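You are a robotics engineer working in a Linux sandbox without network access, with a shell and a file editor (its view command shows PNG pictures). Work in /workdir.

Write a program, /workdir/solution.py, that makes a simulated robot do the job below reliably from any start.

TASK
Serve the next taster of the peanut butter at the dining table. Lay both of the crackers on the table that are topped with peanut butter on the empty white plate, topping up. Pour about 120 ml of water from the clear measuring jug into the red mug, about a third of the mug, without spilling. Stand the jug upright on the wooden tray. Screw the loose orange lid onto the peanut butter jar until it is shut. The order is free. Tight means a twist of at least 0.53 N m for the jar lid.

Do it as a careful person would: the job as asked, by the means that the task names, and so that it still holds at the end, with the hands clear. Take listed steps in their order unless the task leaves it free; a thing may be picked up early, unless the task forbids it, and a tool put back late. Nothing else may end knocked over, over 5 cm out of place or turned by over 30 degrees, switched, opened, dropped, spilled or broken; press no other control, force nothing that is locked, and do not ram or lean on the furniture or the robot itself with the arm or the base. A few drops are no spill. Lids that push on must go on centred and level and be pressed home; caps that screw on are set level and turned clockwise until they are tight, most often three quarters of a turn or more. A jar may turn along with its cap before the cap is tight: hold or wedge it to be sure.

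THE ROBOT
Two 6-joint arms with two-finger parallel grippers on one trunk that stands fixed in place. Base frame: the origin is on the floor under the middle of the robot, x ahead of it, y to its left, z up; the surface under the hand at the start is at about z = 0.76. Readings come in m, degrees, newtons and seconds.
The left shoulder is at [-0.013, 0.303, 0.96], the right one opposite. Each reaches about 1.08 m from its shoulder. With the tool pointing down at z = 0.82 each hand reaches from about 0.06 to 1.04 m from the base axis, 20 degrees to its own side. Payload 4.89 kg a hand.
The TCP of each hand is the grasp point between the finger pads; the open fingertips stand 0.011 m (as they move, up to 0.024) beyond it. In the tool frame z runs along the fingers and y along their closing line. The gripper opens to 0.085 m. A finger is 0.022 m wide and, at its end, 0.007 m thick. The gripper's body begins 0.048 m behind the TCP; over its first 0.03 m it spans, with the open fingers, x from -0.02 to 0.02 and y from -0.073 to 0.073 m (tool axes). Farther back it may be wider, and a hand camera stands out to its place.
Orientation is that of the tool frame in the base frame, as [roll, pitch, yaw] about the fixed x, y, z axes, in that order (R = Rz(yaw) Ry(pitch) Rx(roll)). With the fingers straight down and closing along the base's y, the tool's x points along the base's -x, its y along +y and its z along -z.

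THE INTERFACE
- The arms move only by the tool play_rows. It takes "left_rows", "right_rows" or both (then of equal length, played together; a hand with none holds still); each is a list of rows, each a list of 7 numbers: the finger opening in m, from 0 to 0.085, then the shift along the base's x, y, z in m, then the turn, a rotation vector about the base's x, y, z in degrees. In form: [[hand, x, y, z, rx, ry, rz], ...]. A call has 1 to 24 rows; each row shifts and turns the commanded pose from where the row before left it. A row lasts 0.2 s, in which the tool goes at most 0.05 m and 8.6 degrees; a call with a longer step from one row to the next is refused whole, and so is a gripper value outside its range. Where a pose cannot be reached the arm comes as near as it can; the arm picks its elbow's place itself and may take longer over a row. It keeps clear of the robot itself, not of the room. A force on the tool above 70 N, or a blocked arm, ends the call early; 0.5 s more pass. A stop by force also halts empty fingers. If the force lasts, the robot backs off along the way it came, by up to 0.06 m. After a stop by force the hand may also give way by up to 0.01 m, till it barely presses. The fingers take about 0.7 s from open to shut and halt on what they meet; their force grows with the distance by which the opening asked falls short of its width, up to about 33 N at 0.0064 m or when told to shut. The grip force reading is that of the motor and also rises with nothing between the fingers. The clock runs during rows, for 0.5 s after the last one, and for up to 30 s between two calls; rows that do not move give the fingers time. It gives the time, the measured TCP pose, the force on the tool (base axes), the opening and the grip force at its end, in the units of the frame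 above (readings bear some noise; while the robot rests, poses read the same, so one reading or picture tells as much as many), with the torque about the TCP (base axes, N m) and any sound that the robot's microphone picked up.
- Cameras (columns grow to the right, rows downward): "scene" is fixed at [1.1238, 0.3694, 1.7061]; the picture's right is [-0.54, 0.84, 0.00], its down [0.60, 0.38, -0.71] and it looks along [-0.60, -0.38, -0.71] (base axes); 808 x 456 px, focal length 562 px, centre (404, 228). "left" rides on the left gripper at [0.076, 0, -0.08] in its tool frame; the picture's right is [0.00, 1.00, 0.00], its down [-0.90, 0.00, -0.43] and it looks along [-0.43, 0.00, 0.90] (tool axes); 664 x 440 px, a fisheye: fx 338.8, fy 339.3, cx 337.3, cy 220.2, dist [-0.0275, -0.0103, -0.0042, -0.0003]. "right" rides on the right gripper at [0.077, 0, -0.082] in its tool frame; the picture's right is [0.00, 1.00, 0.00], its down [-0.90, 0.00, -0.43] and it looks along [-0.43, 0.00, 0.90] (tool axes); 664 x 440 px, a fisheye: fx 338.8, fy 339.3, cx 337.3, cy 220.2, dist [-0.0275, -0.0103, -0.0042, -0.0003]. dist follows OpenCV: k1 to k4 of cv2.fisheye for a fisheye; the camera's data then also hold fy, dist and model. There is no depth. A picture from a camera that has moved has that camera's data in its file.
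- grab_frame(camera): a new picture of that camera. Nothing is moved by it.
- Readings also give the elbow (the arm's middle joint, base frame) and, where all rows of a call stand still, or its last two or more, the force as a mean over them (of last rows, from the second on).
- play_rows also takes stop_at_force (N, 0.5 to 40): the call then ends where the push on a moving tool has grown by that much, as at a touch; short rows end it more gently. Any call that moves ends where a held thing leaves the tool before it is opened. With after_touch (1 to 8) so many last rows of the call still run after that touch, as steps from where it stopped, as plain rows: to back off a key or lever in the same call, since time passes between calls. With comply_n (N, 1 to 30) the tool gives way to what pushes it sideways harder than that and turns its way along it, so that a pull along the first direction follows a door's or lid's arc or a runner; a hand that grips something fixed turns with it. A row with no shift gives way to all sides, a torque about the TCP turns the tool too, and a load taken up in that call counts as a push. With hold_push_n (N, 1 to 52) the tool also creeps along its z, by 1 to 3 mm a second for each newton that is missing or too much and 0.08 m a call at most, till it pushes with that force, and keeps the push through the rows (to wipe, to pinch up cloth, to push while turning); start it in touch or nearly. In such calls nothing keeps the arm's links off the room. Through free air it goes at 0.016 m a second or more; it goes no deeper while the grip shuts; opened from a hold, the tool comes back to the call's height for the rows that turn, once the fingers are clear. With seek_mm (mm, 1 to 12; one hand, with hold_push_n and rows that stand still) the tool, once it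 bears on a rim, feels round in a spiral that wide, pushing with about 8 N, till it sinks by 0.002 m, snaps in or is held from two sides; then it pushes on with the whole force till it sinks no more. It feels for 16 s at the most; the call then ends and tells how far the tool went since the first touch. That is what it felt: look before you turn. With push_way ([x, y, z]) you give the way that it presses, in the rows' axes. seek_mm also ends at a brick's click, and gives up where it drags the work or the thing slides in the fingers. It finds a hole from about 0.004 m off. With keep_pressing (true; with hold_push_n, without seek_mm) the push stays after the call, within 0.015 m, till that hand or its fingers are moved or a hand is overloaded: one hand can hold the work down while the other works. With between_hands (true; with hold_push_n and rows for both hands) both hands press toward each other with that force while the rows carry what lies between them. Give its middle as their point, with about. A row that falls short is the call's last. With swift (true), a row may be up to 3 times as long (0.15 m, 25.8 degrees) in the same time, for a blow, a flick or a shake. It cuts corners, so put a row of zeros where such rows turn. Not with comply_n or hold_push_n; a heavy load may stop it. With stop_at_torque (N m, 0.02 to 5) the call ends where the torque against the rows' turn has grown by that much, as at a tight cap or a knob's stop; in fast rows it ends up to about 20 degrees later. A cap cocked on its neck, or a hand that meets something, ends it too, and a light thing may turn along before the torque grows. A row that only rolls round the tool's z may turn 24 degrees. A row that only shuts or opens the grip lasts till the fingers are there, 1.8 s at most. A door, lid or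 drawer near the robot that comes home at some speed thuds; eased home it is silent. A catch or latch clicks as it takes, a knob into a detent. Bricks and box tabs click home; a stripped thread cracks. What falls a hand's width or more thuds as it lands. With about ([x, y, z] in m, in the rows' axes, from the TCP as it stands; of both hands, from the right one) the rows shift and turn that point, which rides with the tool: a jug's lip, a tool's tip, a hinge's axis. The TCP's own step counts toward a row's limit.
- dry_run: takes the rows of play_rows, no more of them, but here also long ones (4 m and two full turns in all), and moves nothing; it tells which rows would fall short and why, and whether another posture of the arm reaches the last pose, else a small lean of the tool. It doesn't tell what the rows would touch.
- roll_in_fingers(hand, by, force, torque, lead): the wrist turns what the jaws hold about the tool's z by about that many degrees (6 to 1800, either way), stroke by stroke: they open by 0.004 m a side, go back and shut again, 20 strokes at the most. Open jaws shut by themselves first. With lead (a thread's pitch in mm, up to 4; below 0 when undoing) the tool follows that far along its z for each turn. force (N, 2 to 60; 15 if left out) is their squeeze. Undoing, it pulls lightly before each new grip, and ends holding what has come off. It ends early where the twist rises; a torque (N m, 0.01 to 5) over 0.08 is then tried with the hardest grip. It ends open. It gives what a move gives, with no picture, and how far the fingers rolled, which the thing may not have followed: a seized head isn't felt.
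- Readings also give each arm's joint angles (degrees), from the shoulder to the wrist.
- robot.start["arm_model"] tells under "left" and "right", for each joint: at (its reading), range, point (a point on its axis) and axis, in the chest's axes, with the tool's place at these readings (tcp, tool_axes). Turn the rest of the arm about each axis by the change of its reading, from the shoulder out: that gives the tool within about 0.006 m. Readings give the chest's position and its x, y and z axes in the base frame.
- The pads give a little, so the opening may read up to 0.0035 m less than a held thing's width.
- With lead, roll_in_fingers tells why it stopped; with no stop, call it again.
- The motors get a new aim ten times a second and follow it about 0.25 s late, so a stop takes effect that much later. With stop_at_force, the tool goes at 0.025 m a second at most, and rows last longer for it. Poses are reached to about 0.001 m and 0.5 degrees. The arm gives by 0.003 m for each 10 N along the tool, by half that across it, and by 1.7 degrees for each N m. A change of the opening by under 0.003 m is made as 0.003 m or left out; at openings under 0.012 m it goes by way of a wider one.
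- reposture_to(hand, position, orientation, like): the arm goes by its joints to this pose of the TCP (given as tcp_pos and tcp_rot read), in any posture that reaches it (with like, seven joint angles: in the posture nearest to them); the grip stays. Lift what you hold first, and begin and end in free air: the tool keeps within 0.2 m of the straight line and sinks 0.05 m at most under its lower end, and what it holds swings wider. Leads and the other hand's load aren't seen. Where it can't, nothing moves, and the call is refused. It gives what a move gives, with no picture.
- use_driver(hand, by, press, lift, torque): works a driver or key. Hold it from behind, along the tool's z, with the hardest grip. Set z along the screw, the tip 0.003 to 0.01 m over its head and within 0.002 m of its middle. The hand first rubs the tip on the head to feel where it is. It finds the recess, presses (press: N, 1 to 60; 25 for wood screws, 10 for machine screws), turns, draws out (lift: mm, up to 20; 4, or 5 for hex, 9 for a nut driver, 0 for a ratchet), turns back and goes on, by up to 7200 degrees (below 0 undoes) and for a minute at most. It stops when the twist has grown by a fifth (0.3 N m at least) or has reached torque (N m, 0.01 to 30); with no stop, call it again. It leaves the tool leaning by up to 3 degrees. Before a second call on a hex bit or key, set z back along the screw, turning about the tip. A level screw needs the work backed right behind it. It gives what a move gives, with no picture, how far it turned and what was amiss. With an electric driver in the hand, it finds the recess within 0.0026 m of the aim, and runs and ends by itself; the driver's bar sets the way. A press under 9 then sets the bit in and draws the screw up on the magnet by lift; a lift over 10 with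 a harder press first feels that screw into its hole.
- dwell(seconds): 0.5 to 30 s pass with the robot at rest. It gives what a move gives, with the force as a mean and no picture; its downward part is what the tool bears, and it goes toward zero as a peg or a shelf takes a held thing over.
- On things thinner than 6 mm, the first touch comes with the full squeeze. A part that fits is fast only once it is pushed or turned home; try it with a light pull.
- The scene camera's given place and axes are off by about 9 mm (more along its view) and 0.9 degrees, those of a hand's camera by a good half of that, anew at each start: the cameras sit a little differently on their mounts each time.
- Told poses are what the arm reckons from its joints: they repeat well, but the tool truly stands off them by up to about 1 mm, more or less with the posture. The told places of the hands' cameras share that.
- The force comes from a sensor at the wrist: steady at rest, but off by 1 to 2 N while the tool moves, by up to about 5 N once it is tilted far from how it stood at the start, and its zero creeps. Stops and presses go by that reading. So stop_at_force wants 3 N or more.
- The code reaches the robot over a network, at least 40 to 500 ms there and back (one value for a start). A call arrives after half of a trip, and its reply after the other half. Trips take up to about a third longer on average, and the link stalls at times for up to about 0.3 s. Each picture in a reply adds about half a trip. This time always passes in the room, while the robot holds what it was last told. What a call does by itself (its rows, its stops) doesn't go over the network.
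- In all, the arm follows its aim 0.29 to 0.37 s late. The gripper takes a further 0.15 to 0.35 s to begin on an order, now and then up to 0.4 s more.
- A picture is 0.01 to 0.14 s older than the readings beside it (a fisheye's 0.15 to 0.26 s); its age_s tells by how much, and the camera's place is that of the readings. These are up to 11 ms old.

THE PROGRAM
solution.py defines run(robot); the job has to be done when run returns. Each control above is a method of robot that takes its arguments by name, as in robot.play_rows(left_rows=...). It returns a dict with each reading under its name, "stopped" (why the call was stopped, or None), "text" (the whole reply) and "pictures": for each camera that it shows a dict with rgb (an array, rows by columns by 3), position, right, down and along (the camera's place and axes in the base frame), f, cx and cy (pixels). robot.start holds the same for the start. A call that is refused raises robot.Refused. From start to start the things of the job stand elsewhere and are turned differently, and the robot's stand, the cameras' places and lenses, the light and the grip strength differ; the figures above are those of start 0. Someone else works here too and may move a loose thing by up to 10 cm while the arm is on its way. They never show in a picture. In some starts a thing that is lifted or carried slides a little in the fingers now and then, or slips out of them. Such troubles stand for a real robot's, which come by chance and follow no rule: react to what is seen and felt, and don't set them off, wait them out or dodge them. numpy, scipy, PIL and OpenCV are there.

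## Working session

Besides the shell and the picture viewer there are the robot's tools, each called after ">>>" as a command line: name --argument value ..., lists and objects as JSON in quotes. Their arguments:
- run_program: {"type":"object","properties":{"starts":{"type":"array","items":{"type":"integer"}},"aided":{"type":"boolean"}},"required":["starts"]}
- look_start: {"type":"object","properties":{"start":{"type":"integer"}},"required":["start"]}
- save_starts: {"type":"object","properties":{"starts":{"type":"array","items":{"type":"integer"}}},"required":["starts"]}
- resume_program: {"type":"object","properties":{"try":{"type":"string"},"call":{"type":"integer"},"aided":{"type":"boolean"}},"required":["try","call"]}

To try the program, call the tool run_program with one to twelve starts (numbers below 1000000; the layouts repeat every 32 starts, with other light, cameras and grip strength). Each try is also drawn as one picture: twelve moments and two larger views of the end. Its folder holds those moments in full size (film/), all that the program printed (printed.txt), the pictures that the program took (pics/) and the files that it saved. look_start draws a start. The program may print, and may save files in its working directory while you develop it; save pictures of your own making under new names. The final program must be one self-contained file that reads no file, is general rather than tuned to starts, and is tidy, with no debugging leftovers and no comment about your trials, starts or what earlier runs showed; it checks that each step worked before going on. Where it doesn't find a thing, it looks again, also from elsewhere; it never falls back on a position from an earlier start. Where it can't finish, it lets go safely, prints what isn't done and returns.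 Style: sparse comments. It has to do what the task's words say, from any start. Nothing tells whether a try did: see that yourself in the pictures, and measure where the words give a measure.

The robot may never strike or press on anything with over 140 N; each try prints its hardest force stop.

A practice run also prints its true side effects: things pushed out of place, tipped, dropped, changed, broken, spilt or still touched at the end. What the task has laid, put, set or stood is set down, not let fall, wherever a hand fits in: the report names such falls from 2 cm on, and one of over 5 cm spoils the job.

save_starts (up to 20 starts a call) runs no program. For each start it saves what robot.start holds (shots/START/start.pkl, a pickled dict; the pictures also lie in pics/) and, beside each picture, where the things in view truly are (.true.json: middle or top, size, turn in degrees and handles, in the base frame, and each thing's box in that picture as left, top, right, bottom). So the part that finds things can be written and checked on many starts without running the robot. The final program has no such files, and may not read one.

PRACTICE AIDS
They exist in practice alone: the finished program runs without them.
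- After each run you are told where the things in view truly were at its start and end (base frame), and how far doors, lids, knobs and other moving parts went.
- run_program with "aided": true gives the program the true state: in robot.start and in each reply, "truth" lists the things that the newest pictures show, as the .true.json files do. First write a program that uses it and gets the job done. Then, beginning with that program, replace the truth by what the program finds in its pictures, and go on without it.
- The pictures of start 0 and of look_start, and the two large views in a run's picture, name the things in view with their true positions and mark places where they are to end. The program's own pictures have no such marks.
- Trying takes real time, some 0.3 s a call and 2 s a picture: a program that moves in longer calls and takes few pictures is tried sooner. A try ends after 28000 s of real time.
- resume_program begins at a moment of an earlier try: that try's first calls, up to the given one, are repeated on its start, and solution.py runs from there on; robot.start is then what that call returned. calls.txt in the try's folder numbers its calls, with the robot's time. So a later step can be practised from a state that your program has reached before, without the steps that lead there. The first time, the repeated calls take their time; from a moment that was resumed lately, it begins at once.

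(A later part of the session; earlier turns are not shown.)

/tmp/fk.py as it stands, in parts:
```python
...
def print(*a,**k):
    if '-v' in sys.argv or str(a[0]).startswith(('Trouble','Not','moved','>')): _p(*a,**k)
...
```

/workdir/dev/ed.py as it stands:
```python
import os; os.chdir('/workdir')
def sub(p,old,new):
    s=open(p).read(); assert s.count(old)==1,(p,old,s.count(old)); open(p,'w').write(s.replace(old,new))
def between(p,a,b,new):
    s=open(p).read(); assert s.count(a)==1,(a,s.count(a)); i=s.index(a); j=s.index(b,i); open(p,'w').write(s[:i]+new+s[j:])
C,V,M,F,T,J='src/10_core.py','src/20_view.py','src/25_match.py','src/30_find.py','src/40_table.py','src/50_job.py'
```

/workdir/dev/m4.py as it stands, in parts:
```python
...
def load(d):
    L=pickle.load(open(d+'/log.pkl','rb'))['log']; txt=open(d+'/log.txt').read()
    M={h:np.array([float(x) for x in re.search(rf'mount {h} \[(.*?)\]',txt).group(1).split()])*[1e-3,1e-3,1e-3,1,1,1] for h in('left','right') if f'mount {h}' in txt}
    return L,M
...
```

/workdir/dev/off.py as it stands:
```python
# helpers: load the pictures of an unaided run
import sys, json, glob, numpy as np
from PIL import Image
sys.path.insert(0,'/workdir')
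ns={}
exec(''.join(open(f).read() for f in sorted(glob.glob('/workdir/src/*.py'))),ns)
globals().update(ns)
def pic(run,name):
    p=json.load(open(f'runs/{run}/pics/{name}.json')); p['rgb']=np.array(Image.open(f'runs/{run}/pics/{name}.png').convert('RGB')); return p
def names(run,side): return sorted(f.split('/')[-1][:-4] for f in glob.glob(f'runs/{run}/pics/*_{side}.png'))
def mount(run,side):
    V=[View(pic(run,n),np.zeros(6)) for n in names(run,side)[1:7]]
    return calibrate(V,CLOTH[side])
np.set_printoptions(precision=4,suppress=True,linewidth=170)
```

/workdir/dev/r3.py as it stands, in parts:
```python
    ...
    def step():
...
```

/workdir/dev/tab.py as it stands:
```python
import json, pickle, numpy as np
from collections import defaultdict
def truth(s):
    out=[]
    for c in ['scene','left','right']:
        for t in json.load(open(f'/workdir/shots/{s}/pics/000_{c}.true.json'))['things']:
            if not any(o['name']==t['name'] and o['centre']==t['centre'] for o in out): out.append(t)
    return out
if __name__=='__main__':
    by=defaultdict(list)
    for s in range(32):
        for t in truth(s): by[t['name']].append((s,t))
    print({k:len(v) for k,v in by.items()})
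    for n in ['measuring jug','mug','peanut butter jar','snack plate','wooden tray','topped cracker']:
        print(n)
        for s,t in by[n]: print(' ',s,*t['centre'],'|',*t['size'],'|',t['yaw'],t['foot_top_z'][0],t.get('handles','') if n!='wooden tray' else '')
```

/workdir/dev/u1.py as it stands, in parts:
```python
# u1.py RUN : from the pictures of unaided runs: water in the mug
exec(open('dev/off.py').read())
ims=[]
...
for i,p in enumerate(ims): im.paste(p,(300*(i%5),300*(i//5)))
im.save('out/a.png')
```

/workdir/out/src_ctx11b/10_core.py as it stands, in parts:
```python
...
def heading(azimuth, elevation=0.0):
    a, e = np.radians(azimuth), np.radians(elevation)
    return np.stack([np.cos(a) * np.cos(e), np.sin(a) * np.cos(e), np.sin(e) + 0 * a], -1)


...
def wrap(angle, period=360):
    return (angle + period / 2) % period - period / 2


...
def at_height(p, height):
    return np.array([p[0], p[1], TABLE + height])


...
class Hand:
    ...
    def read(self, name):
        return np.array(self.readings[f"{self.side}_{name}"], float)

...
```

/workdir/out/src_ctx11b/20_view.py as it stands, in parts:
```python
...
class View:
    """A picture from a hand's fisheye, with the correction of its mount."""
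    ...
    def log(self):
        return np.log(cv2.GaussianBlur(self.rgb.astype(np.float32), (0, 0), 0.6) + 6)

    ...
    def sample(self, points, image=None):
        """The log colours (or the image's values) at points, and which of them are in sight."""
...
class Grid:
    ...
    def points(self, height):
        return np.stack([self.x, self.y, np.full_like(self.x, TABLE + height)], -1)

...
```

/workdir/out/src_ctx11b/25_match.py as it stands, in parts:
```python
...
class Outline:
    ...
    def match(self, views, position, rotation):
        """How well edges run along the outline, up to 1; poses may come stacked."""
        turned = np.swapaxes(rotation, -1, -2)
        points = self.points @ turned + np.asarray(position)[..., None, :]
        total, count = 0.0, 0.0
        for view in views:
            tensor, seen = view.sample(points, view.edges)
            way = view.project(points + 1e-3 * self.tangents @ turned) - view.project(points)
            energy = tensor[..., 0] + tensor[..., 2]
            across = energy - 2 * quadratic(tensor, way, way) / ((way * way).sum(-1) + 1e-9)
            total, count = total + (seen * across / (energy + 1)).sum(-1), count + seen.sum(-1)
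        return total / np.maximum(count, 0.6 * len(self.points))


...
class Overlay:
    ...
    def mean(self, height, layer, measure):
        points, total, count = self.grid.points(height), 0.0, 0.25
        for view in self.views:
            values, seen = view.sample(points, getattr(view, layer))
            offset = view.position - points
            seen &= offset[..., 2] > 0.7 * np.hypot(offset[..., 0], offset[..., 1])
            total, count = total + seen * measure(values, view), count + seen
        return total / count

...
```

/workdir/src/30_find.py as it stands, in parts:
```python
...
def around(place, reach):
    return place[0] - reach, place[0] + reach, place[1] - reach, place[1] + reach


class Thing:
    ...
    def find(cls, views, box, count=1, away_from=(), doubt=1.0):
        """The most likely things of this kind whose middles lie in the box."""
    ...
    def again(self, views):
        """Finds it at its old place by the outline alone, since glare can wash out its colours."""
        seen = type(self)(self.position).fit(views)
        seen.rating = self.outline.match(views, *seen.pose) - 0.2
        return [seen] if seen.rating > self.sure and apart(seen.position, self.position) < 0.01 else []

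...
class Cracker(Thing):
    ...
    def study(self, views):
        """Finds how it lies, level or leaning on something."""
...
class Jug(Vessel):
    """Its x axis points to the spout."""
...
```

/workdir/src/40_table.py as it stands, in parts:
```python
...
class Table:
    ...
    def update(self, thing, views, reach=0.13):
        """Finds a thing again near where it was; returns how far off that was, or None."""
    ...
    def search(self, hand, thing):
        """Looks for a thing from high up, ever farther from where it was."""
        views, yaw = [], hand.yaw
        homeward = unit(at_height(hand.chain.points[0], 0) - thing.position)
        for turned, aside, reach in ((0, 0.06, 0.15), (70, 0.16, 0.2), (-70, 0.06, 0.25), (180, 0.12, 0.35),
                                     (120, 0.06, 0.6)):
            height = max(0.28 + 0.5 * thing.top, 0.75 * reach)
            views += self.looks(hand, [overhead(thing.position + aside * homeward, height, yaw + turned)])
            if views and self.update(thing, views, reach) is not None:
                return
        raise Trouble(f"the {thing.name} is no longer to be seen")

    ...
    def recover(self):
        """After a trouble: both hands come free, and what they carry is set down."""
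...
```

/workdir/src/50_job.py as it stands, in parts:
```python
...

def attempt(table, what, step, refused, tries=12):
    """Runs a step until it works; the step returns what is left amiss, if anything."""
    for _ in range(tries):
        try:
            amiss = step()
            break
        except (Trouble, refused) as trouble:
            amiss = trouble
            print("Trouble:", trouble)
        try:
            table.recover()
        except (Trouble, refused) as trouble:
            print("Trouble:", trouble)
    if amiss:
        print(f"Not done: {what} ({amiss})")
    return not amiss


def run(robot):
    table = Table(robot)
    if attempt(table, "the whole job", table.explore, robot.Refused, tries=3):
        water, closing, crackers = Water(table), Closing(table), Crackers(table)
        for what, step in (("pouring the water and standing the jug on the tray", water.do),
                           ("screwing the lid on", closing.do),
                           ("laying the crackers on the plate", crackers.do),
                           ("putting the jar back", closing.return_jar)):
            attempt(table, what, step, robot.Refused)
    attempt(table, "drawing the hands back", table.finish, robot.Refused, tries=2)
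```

```bash
cd /workdir && for r in 037_start72314 037_start81505; do echo $r; ls runs/$r/pics | grep png | sed -n 16,30p | tr '\n' ' '; echo; sed -n 50,92p runs/$r/calls.txt | awk '{printf "%s:%s%.1f ",$1,substr($4,1,1),$2-t; t=$2}'; echo; done; for r in 042_start72314 042_start81505; do python3 - $r <<'E'
import sys,pickle,numpy as np
L=pickle.load(open(f'runs/{sys.argv[1]}/log.pkl','rb'))['log']
for e in L:
    if 'take_jug' in e['stack'] and 'seize' in e['stack']:
        s=e['state']; print(e['n'],'/'.join(e['stack'][-4:-1]),np.round(s['right_tcp_pos'],4),np.round(s['right_tcp_rot']).astype(int),s['right_grip_width'],s['right_force'],s['right_moment'],s['clock'])
E
grep "jug" runs/$r/log.txt | head -7; done
```

```text
037_start72314
055_right.png 059_right.png 063_right.png 067_right.png 073_right.png 078_right.png 083_right.png 095_right.png 099_right.png 102_right.png 113_left.png 121_left.png 124_left.png 125_right.png 129_left.png 
50:p104.9 51:d1.2 52:g0.3 53:p4.8 54:p4.7 55:d1.3 56:g0.2 57:p4.5 58:p4.1 59:d1.3 60:g0.2 61:p5.3 62:p1.5 63:d1.3 64:g0.2 65:p2.5 66:p3.9 67:p1.9 68:p2.0 69:p1.4 70:p2.3 71:p2.1 72:p3.9 73:d1.3 74:g0.2 75:p2.5 76:d1.2 77:g0.3 78:p5.1 79:d1.3 80:g0.3 81:p2.0 82:p4.0 83:p1.8 84:p2.1 85:p1.9 86:p2.5 87:p2.9 88:d1.3 89:g0.2 90:p2.9 91:p4.6 92:p2.3 
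037_start81505
054_left.png 058_left.png 062_left.png 066_left.png 070_left.png 074_left.png 080_right.png 096_left.png 102_right.png 113_left.png 119_left.png 122_left.png 123_right.png 127_left.png 128_right.png 
50:d100.9 51:g0.2 52:p3.8 53:d1.2 54:g0.2 55:p5.2 56:d1.2 57:g0.3 58:p5.1 59:p4.2 60:p3.2 61:d1.2 62:g0.3 63:p2.3 64:p4.0 65:p1.8 66:p2.0 67:p1.4 68:p2.3 69:p2.0 70:p3.2 71:p3.2 72:p4.9 73:d1.2 74:g0.2 75:p5.3 76:p4.2 77:p3.2 78:d1.3 79:g0.2 80:p2.0 81:p3.8 82:p1.8 83:p2.1 84:p1.8 85:p2.2 86:p2.9 87:d1.2 88:g0.2 89:p3.9 90:p3.7 91:p4.7 92:d1.2 
65 g/seize/grip [ 0.405  -0.2055  0.8932] [-180  -70  121] 0.0315 [0.1, 0.3, 1.7] [-0.16, -0.08, 0.1] 138.4
66 approach/move/sweep [ 0.3738 -0.1501  0.8697] [-180  -70  120] 0.0315 [0.4, 0.3, 1.1] [-0.08, -0.03, 0.11] 142.3
67 seize/enter/grip [ 0.3738 -0.1502  0.8697] [-180  -70  120] 0.0175 [0.9, 0.4, 1.2] [-0.09, -0.02, 0.18] 144.4
68 approach/move/sweep [ 0.3652 -0.1353  0.8634] [179 -70 122] 0.0175 [0.9, -0.2, 1.5] [-0.08, -0.06, 0.1] 146.5
69 g/seize/grip [ 0.365  -0.1355  0.8634] [-179  -70  120] 0.0099 [-1.0, -0.3, 1.7] [-0.33, 0.31, 0.08] 148.4
70 seize/move/sweep [ 0.3662 -0.1405  0.8932] [-175  -70  116] 0.0099 [0.0, 0.6, -4.3] [0.21, -0.45, 0.08] 150.8
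  39   69.2 seek jug [ 0.2838 -0.1903] 0.6 err [0.8 0.2] -0.2
  43   90.1 update jug [ 0.2812 -0.191 ] off 0.0027 rating 0.4 err [-1.8 -0.5] -0.5
  56  117.4 gauge jug 416.522 err [-1.1 -0.2] -0.7
  60  127.5 update jug [ 0.2842 -0.1912] off 0.0023 rating 0.35 err [ 1.2 -0.7] 0.9
  70  150.8 took jug right yaw 120 lean 70 w 0.0099 h 0.1332
  87  183.3 hold jug right [-2.  -0.  -4.7] [-0.  -1.4  2.3]
 139  255.5 feel jug True h 0.1178 foot 0.0114
63 g/seize/grip [ 0.4234 -0.2657  0.8928] [180 -70 -93] 0.032 [-3.9, -2.0, 1.7] [0.29, -0.22, 0.58] 129.0
64 approach/move/sweep [ 0.4212 -0.329   0.8702] [180 -70 -93] 0.032 [-3.7, -1.7, 1.5] [0.26, -0.22, 0.57] 132.9
65 seize/enter/grip [ 0.4212 -0.329   0.8702] [180 -70 -93] 0.0179 [-3.7, -1.6, 1.1] [0.21, -0.22, 0.56] 134.7
66 approach/move/sweep [ 0.4193 -0.3469  0.8637] [180 -70 -94] 0.0179 [-2.7, -0.4, 0.7] [0.12, -0.11, 0.42] 136.8
67 g/seize/grip [ 0.4191 -0.3467  0.864 ] [177 -70 -91] 0.0096 [-2.7, -2.7, 5.0] [0.35, 0.39, 0.58] 138.6
68 seize/move/sweep [ 0.4187 -0.3413  0.8941] [177 -70 -90] 0.0096 [-3.8, -2.9, -5.0] [0.13, -0.71, 0.55] 140.9
  39   68.1 seek jug [ 0.3219 -0.3316] 0.49 err [-0.2  0.1] -0.1
  42   84.8 update jug [ 0.322 -0.331] off 0.0007 rating 0.44 err [-0.   0.7] -1.4
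  54  105.8 gauge jug 412.365 err [ 1.8 -1.3] -0.0
  57  112.5 update jug [ 0.3221 -0.3342] off 0.0021 rating 0.45 err [ 0.1 -2.5] 1.4
  68  140.9 took jug right yaw -93 lean 70 w 0.0096 h 0.1341
 100  184.2 hold jug right [-0.4 -0.   2.6] [-0.2  4.6  0.3]
 147  245.2 hold jug right [ 0.5 -0.  -3.7] [-0.2 -4.1 -0.7]
```

```bash
cd /workdir && cat > dev/o5.py <<'E'
exec(open('dev/off.py').read())
ims=[]
for run,side,seq,true,hov in (('037_start72314','right',[95-36,63,67,73,78,83,95,99,102],((.296,-.183),30),0),('037_start81505','left',[54,58,62,66,70,74,80,96,102],((.337,-.333),-5),0)):
    ms={s:mount(run,s) for s in('left','right')}
    ax=at_height(np.array(true[0])-.015*heading(true[1])[:2],0)
    for f in sorted(glob.glob(f'runs/{run}/pics/*.png')):
        n,s=f.split('/')[-1][:-4].split('_')
        if not 72<=int(n)<=104 or s=='scene': continue
        v=View(pic(run,f'{n}_{s}'),ms[s])
        j=Jug.find([v],around(ax,.05),1,doubt=.5)
        print(run,n,s,v.position.round(3),[((x.position-ax)[:2]*1e3,round(wrap(x.yaw-180-true[1]),1),round(x.rating,2)) for x in j])
        ims.append(Image.fromarray(v.rgb).resize((498,330)))
im=Image.new('RGB',(1494,330*((len(ims)+2)//3)))
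for i,p in enumerate(ims): im.paste(p,(498*(i%3),330*(i//3)))
im.save('out/a.png')
E
python3 dev/o5.py
```

```text
037_start72314 073 right [ 0.363 -0.18   1.064] [(array([-0.9008,  0.711 ]), np.float64(-1.7), 0.5)]
037_start72314 078 right [ 0.216 -0.148  1.065] [(array([ 1.154 , -1.1297]), np.float64(-0.4), 0.37)]
037_start72314 083 right [ 0.43  -0.25   0.996] [(array([ 1.6606, -1.7745]), np.float64(-0.5), 0.18)]
037_start72314 095 right [ 0.217 -0.145  1.064] [(array([-3.2376,  2.9833]), np.float64(-35.5), 0.25)]
037_start72314 099 right [ 0.174 -0.188  1.192] [(array([-1.7935,  2.4182]), np.float64(-0.4), 0.39)]
037_start72314 102 right [ 0.43  -0.245  0.995] [(array([1.6854, 2.1056]), np.float64(-0.5), 0.16)]
037_start81505 074 left [ 0.264 -0.297  1.062] [(array([ 0.4595, -2.3441]), np.float64(1.2), 0.43)]
037_start81505 080 right [ 0.433 -0.219  0.994] [(array([1.837 , 3.4878]), np.float64(-1.1), 0.15)]
037_start81505 096 left [ 0.261 -0.299  1.061] [(array([ 0.0564, -5.3176]), np.float64(0.7), 0.44)]
037_start81505 102 right [ 0.434 -0.223  0.994] [(array([-1.4041, -1.1117]), np.float64(-0.2), 0.15)]
```

View /workdir/out/a.png

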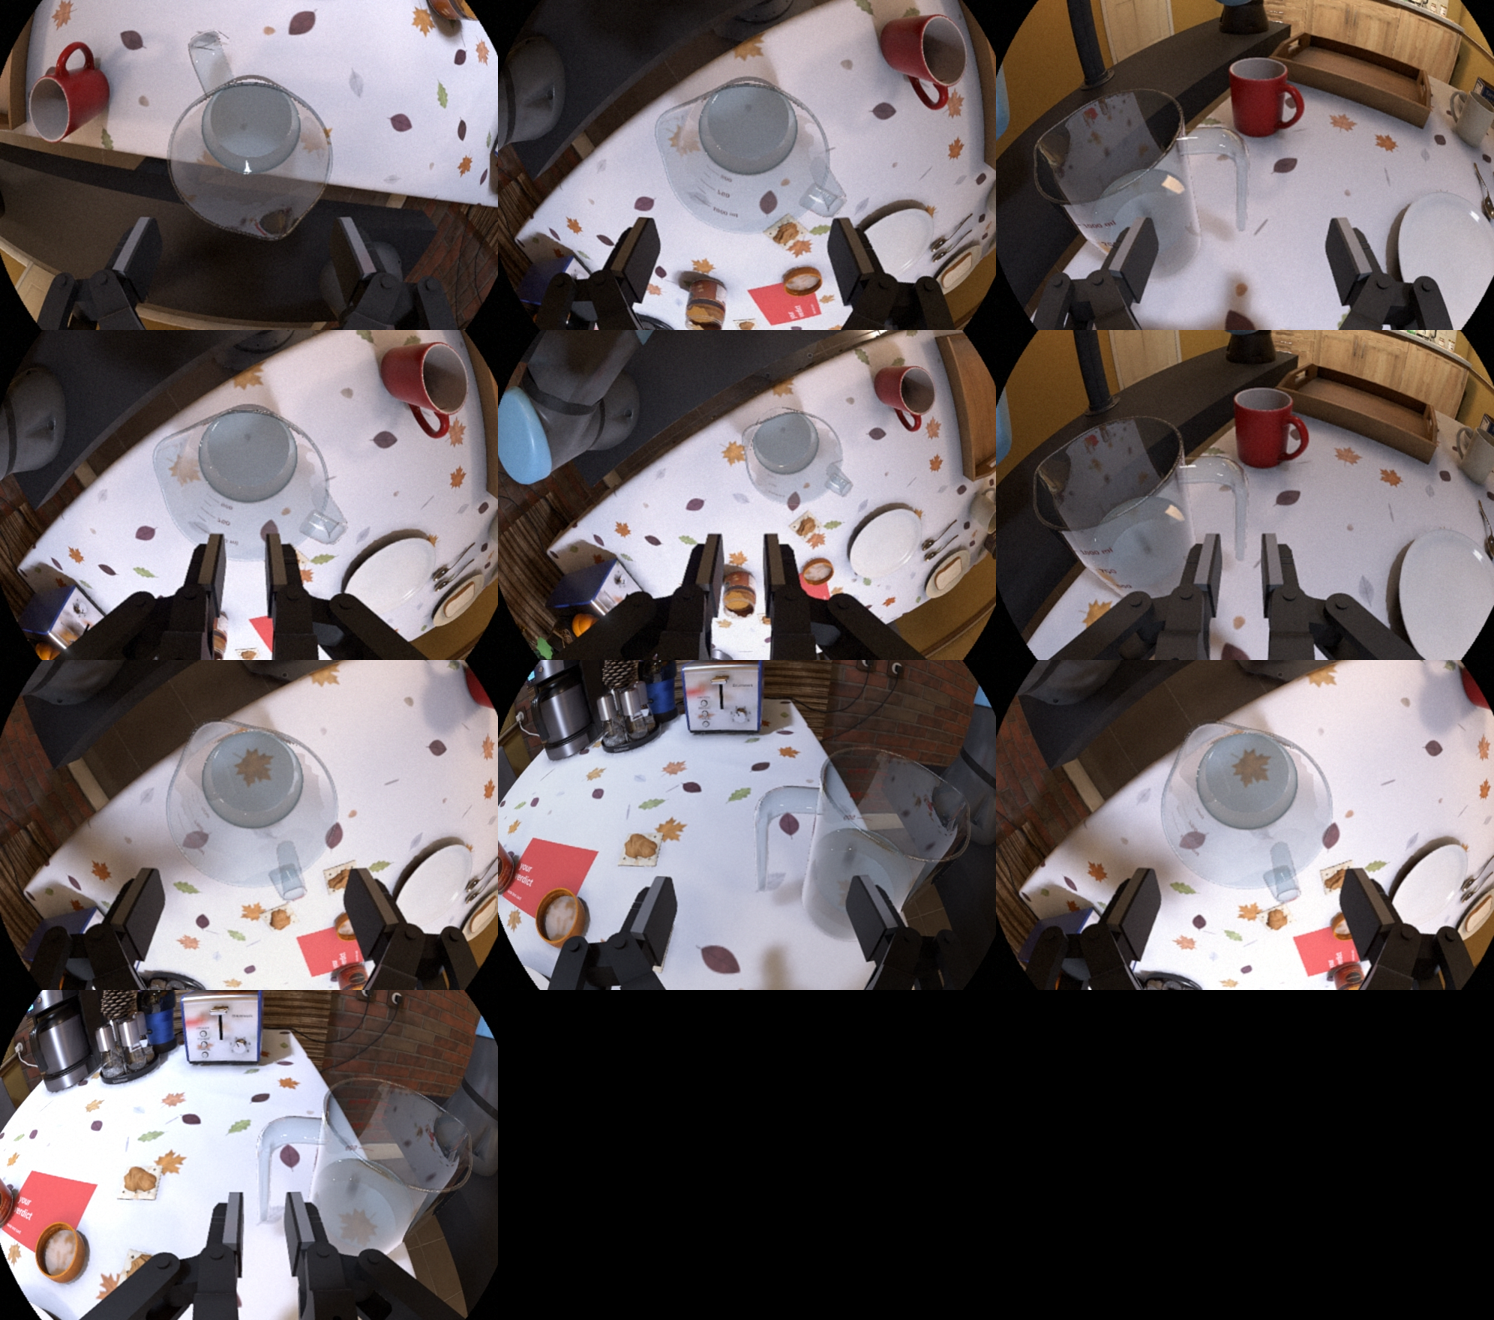

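```bash
cd /workdir && grep -l "met something" runs/0[234]*/printed.txt | tr '\n' ' '; echo; cat > dev/o6.py <<'E'
import glob,pickle,numpy as np
from scipy.spatial.transform import Rotation as Ro
rows=[]
for f in sorted(glob.glob('runs/0[34]*/log.pkl')):
    if int(f[5:8])<31: continue
    L=pickle.load(open(f,'rb'))['log']; T=None
    for i,e in enumerate(L):
        t=[t for t in e['truth'] or [] if t['name']=='measuring jug']
        if t and e['call']=='grab_frame': T=t[0]
        if 'take_jug' in e['stack'] and e['stack'][-2:]==['grip','play'] and 'enter' in e['stack']:
            a,b,c=(L[i+k]['state'] for k in(0,1,2))
            R=Ro.from_euler('xyz',b['right_tcp_rot'],degrees=True).as_matrix()
            h=np.array([np.cos(np.radians(T['yaw'])),np.sin(np.radians(T['yaw'])),0]); ax=np.array(T['centre'])-.015*h
            z=R[:,2]*[1,1,0]; z/=np.linalg.norm(z); out=np.cross(z,[0,0,1]); out*=np.sign(out@h)
            p=np.array(b['right_tcp_pos'])-ax
            F=np.subtract(b['right_force'],a['right_force']); G=np.subtract(c['right_force'],a['right_force'])
            rows.append((p@out*1e3,p@z*1e3,(b['right_tcp_pos'][2]-.76)*1e3,np.degrees(np.arcsin(z@h)),F@out,F@z,F[2],G@out,G@z,G[2],(np.subtract(c['right_tcp_pos'],b['right_tcp_pos'])@out)*1e3,f[5:-8],(b.get('stopped')or'')[:14]))
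print('   r   deep   h   skew | F out along up | after shut | moved out')
for r in sorted(rows): print('%5.1f %4.1f %5.1f %4.1f | %4.1f %4.1f %4.1f | %4.1f %4.1f %4.1f | %4.1f %s %s'%r)
E
python3 dev/o6.py
```

```text
runs/029_start22/printed.txt runs/035_start12024/printed.txt runs/037_start72314/printed.txt runs/037_start81505/printed.txt 
   r   deep   h   skew | F out along up | after shut | moved out
 93.9  1.3 106.3  0.4 |  0.4 -0.5 -0.1 |  0.3 -0.7  0.1 |  0.0 035_start12024 stopped in row
 93.9  5.8 102.6 -0.6 |  0.2  0.6  0.5 | -0.5 -0.7  2.5 | -0.6 033_start700006 
 94.2  3.5 104.1 -1.2 |  1.9 -2.0  0.9 | -2.1  0.4  1.6 | -0.8 035_start4015 
 94.3  6.0 103.0 -0.3 |  0.9 -1.0  0.1 | -1.2  0.1  0.7 | -0.2 031_start27 
 94.3  3.7 103.5 -1.8 |  1.6 -1.7  0.9 | -2.1  0.1  1.6 | -0.3 031_start23 
 94.4  6.4 103.4  0.7 |  0.3 -1.0 -0.6 | -3.2  0.6  0.9 | -0.7 035_start2029 
 94.7  7.2 104.0  0.8 |  0.9 -0.8  0.7 | -1.2  0.1  2.5 | -0.6 035_start12024 
 94.7  5.6 104.0 -0.1 |  1.5 -1.8  0.6 |  0.1 -0.2  3.1 | -0.4 033_start400003 
 95.4  6.7 103.3 -0.4 |  1.3 -1.5  0.7 | -2.2  0.7  0.0 |  0.0 031_start31 
 95.5  2.4 103.7 -1.1 |  1.8 -0.9  1.1 | -1.3  0.1  1.4 | -0.3 035_start10005 
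 95.5  4.7 104.0  0.4 |  0.8 -0.4 -0.2 | -2.7  0.0  0.5 | -0.3 033_start600005 
 95.7  6.9 103.3 -0.3 |  0.9 -0.2  0.2 | -1.5  0.4  0.9 | -0.3 033_start900008 
 95.8  9.6 103.7  0.8 |  1.6 -2.1  0.8 | -1.0 -0.8  1.9 | -0.3 031_start28 
 96.2  4.2 104.0 -0.5 |  1.6 -0.4  0.0 |  0.8 -0.2  3.2 | -0.1 035_start1004 
 96.4  5.6 103.3 -1.0 |  1.5 -0.3  0.5 | -1.7  0.7  1.1 | -0.4 033_start300002 
 96.5  4.5 104.2 -0.6 |  1.4 -1.3 -0.3 | -1.0  0.4  0.8 | -0.2 031_start29 
 96.5  8.0 103.5  1.4 |  0.9 -0.9 -0.1 | -2.3  0.3  0.7 | -0.5 033_start800007 
 96.6  8.0 103.5  1.6 |  1.0 -0.6  0.2 | -1.4  0.3  1.0 | -1.1 035_start6001 
 96.6  6.5 103.3  0.1 |  2.8 -2.4  1.2 | -1.0 -0.5  2.6 | -0.3 036_start12024 
 97.1  3.8 103.4 -0.9 |  2.0 -1.5  0.4 | -1.6 -0.8  1.8 | -0.2 035_start7026 
 97.1  3.7 103.7 -1.1 |  1.2 -0.6  0.2 | -1.0  0.3  2.7 | -0.5 033_start12809 
 97.6  5.2 103.5 -2.0 |  1.2  0.4 -1.2 | -1.3  0.9  0.6 | -0.3 035_start5008 
 97.7  4.5 103.4 -1.5 |  1.4 -1.6 -1.5 | -1.0  0.8  0.3 | -0.6 033_start500004 
 98.1  8.4 103.7  1.0 |  0.9 -1.3 -0.4 |  1.1  1.0  3.9 | -0.2 042_start81505 
 98.1  4.6 103.5 -0.8 |  2.7 -0.7  0.9 | -0.7  0.4  0.5 | -0.5 035_start11030 
 98.2  5.7 104.0 -1.3 |  0.8 -0.7  0.3 |  0.1  0.1  0.9 | -0.5 033_start25610 
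 98.2  6.1 103.7 -0.7 |  1.9 -0.5  0.6 | -1.2  0.1  1.6 | -0.4 031_start30 
 98.3  8.2 103.4  0.2 |  2.2 -1.6  0.6 |  0.4 -1.4  1.2 | -0.9 033_start100000 
 98.4  5.5 103.7 -0.4 |  1.0 -0.5  0.2 | -2.2 -0.1  0.7 | -0.1 035_start3022 
 98.5  4.9 104.0 -0.4 |  1.0 -1.4  0.3 | -1.3  0.5  0.0 | -0.3 036_start22 
 98.6  7.1 103.7  1.2 |  1.9 -1.6  1.5 | -0.1  0.6  0.8 | -0.6 031_start26 
 98.6  7.1 104.1  0.8 |  1.5 -1.7  0.1 | -2.3 -0.2  0.2 | -0.4 033_start200001 
 98.7  4.4 103.4 -0.6 |  1.0 -0.6  0.5 | -0.0  0.1  1.6 | -0.6 035_start8019 
 98.8  4.7 103.8 -0.9 |  0.8 -1.2  0.6 | -1.7 -0.4  1.5 | -0.6 033_start38411 
 98.9  5.2 103.4 -0.8 | -0.3 -0.5  0.3 | -2.0  0.4  0.5 | -0.3 042_start72314 
 99.4  5.9 103.7 -6.9 |  2.3 -2.1  1.1 | -0.5 -1.0  0.5 | -0.2 035_start8019 
 99.6  6.8 103.6 -0.4 |  1.3 -2.1  0.4 | -1.1 -0.4  1.0 | -1.1 035_start9012 
 99.8  5.2 104.0  0.4 |  2.2 -0.8  0.4 |  0.3 -0.2 -0.1 |  0.1 036_start3022 
101.1  4.4 104.3 -0.7 |  1.7 -1.6 -1.4 | -1.4 -1.0 -0.1 | -0.5 036_start8019 
```

```bash
cd /workdir && python3 - <<'E'
exec(open('dev/ed.py').read())
sub(M,'''        total, count = 0.0, 0.0
        for view in views:
            tensor, seen = view.sample(points, view.edges)''','''        total, count = np.zeros(points.shape[:-2]), 0.0
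        for view in views:
            tensor, seen = view.sample(points, view.edges)''')
sub(M,'''        points, total, count = self.grid.points(height), 0.0, 0.25
''','''        points, total, count = self.grid.points(height), np.zeros(self.grid.x.shape), 0.25
''')
sub(T,'''            if views and self.update(thing, views, reach) is not None:''','''            if self.update(thing, views, reach) is not None:''')
between(J,'def attempt(','    if amiss:','''def attempt(table, what, step, tries=12):
    """Runs a step until it works, freeing the hands whatever goes wrong; the step returns what is left amiss."""
    for _ in range(tries):
        try:
            amiss = step()
            break
        except Exception as trouble:
            amiss = trouble
            print("Trouble:", trouble)
        try:
            table.recover()
        except Exception as trouble:
            print("Trouble:", trouble)
''')
sub(J,'table.explore, robot.Refused, tries=3','table.explore, tries=3')
sub(J,'attempt(table, what, step, robot.Refused)','attempt(table, what, step)')
sub(J,'table.finish, robot.Refused, tries=2','table.finish, tries=2')
E
python3 - <<'E'
exec(open('/workdir/dev/off.py').read())
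for k in (Cracker,Lid,Jar,ShutJar,Plate,Tray,Mug,Jug,Cruet):
    t=k(np.array([.5,0,.76]))
    r=[k.find([],around((.5,0),.1),2)]
    try: r.append(t.again([]))
    except Exception as e: r.append(repr(e))
    print(k.name,r)
c=Cracker(np.array([.5,0,.76])); c.study([]); print(c.rating)
E
grep -n "attempt\|Refused" dev/fake3.py | head
```

```text
cracker [[], []]
lid [[], "ValueError('need at least one array to concatenate')"]
jar [[], []]
jar [[], []]
plate [[], []]
tray [[], []]
red mug [[], []]
jug [[], []]
cruet stand [[], []]
0.0
9:    class Refused(Exception): pass
```

```bash
cd /workdir; ls; ls src dev; cat build.sh; cat dev/ed.py; cat dev/all.sh; grep -n "def search" -A32 src/40_table.py
```

```text
__pycache__
build.sh
dev
out
pics
runs
shots
solution.py
src
start0
dev:
al.py
all.sh
c1.py
c2.py
c3.py
c4.py
c5.py
c6.py
c7.py
c8.py
c9.py
collect.py
data.py
dead.py
e1.py
e10.py
e11.py
e12.py
e13.py
e2.py
e3.py
e4.py
e5.py
e6.py
e7.py
e8.py
e9.py
ed.py
fake.py
fake2.py
fake3.py
j1.py
j2.py
j3.py
j4.py
j5.py
j6.py
j7.py
j8.py
k1.py
k2.py
k3.py
k4.py
k5.py
k6.py
k7.py
k8.py
k9.py
kin.py
l1.py
l10.py
l11.py
l2.py
l3.py
l4.py
l5.py
l6.py
l7.py
l8.py
l9.py
lib0.py
lib1.py
low.py
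m1.py
m2.py
m3.py
m4.py
m5.py
map.py
mont.py
ms.py
mv.py
mv2.py
mv3.py
n1.py
o1.py
o2.py
o3.py
o4.py
o5.py
o6.py
off.py
p1.py
p2.py
r1.py
r2.py
r3.py
rec.py
s1.py
show.py
st1.py
st2.py
t1.py
t2.py
tab.py
tr.py
u1.py
vis0.py
w1.py
w2.py
w3.py
x1.py

src:
10_core.py
20_view.py
25_match.py
30_find.py
40_table.py
50_job.py
#!/bin/bash
# build.sh dev|final [extra files]
cd /workdir; m=$1; shift
case $m in
 final) cat src/*.py > solution.py;;
 dev) cat src/*.py "$@" dev/rec.py > solution.py;;
 exp) cat src/[123]*.py "$@" dev/rec.py > solution.py;;
esac
python3 -m py_compile solution.py && wc -l solution.py
import os; os.chdir('/workdir')
def sub(p,old,new):
    s=open(p).read(); assert s.count(old)==1,(p,old,s.count(old)); open(p,'w').write(s.replace(old,new))
def between(p,a,b,new):
    s=open(p).read(); assert s.count(a)==1,(a,s.count(a)); i=s.index(a); j=s.index(b,i); open(p,'w').write(s[:i]+new+s[j:])
C,V,M,F,T,J='src/10_core.py','src/20_view.py','src/25_match.py','src/30_find.py','src/40_table.py','src/50_job.py'
cd /workdir; (python3 dev/fake3.py $(seq 0 15) "$@" > /tmp/f1.txt 2>&1 & python3 dev/fake3.py $(seq 16 31) "$@" > /tmp/f2.txt 2>&1; wait; cat /tmp/f1.txt /tmp/f2.txt | sed -e 's/time [0-9]* calls [0-9]* pics [0-9]*//' -e 's/ jar 0.0 0//' -e "s/[]',[]//g" | cut -c1-130 | uniq > /tmp/all.txt; grep -v -B0 '^> [0-9]' -A1 /tmp/all.txt | head -50; echo; grep '^> [0-9]' /tmp/all.txt | awk '{for(i=1;i<=NF;i++){if($i=="gap")g=$(i+1);if($i=="arms")a=$(i+1)} printf "%s:%s/%s ",$2,g,a}')
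163:    def search(self, hand, thing):
164-        """Looks for a thing from high up, ever farther from where it was."""
165-        views, yaw = [], hand.yaw
166-        homeward = unit(at_height(hand.chain.points[0], 0) - thing.position)
167-        for turned, aside, reach in ((0, 0.06, 0.15), (70, 0.16, 0.2), (-70, 0.06, 0.25), (180, 0.12, 0.35),
168-                                     (120, 0.06, 0.6)):
169-            height = max(0.28 + 0.5 * thing.top, 0.75 * reach)
170-            views += self.looks(hand, [overhead(thing.position + aside * homeward, height, yaw + turned)])
171-            if self.update(thing, views, reach) is not None:
172-                return
173-        raise Trouble(f"the {thing.name} is no longer to be seen")
174-
175-    def confirm(self, hand, thing):
176-        """Whether a thing is about where it was believed to be; if not, it is found anew."""
177-        off = self.update(thing, [hand.look()])
178-        if off is None:
179-            self.search(hand, thing)
180-        return off is not None and off < 0.012
181-
182-    def settle(self, hand, thing, viewpoint):
183-        """Goes to viewpoint() until the thing is seen where it was expected, from there or from elsewhere."""
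184-        for _ in range(4):
185-            expected = thing.position
186-            self.go(hand, viewpoint(), still=0)
187-            self.confirm(hand, thing)
188-            if apart(thing.position, expected) < 0.012:
189-                return
190-        raise Trouble(f"the {thing.name} could not be pinned down")
191-
192-    def gauge(self, hand, vessel):
193-        """Looks into a vessel from four sides; returns the millilitres in it, or None."""
194-        for _ in range(3):
195-            self.settle(hand, vessel, lambda: overhead(vessel.position, 0.225, 190))
```

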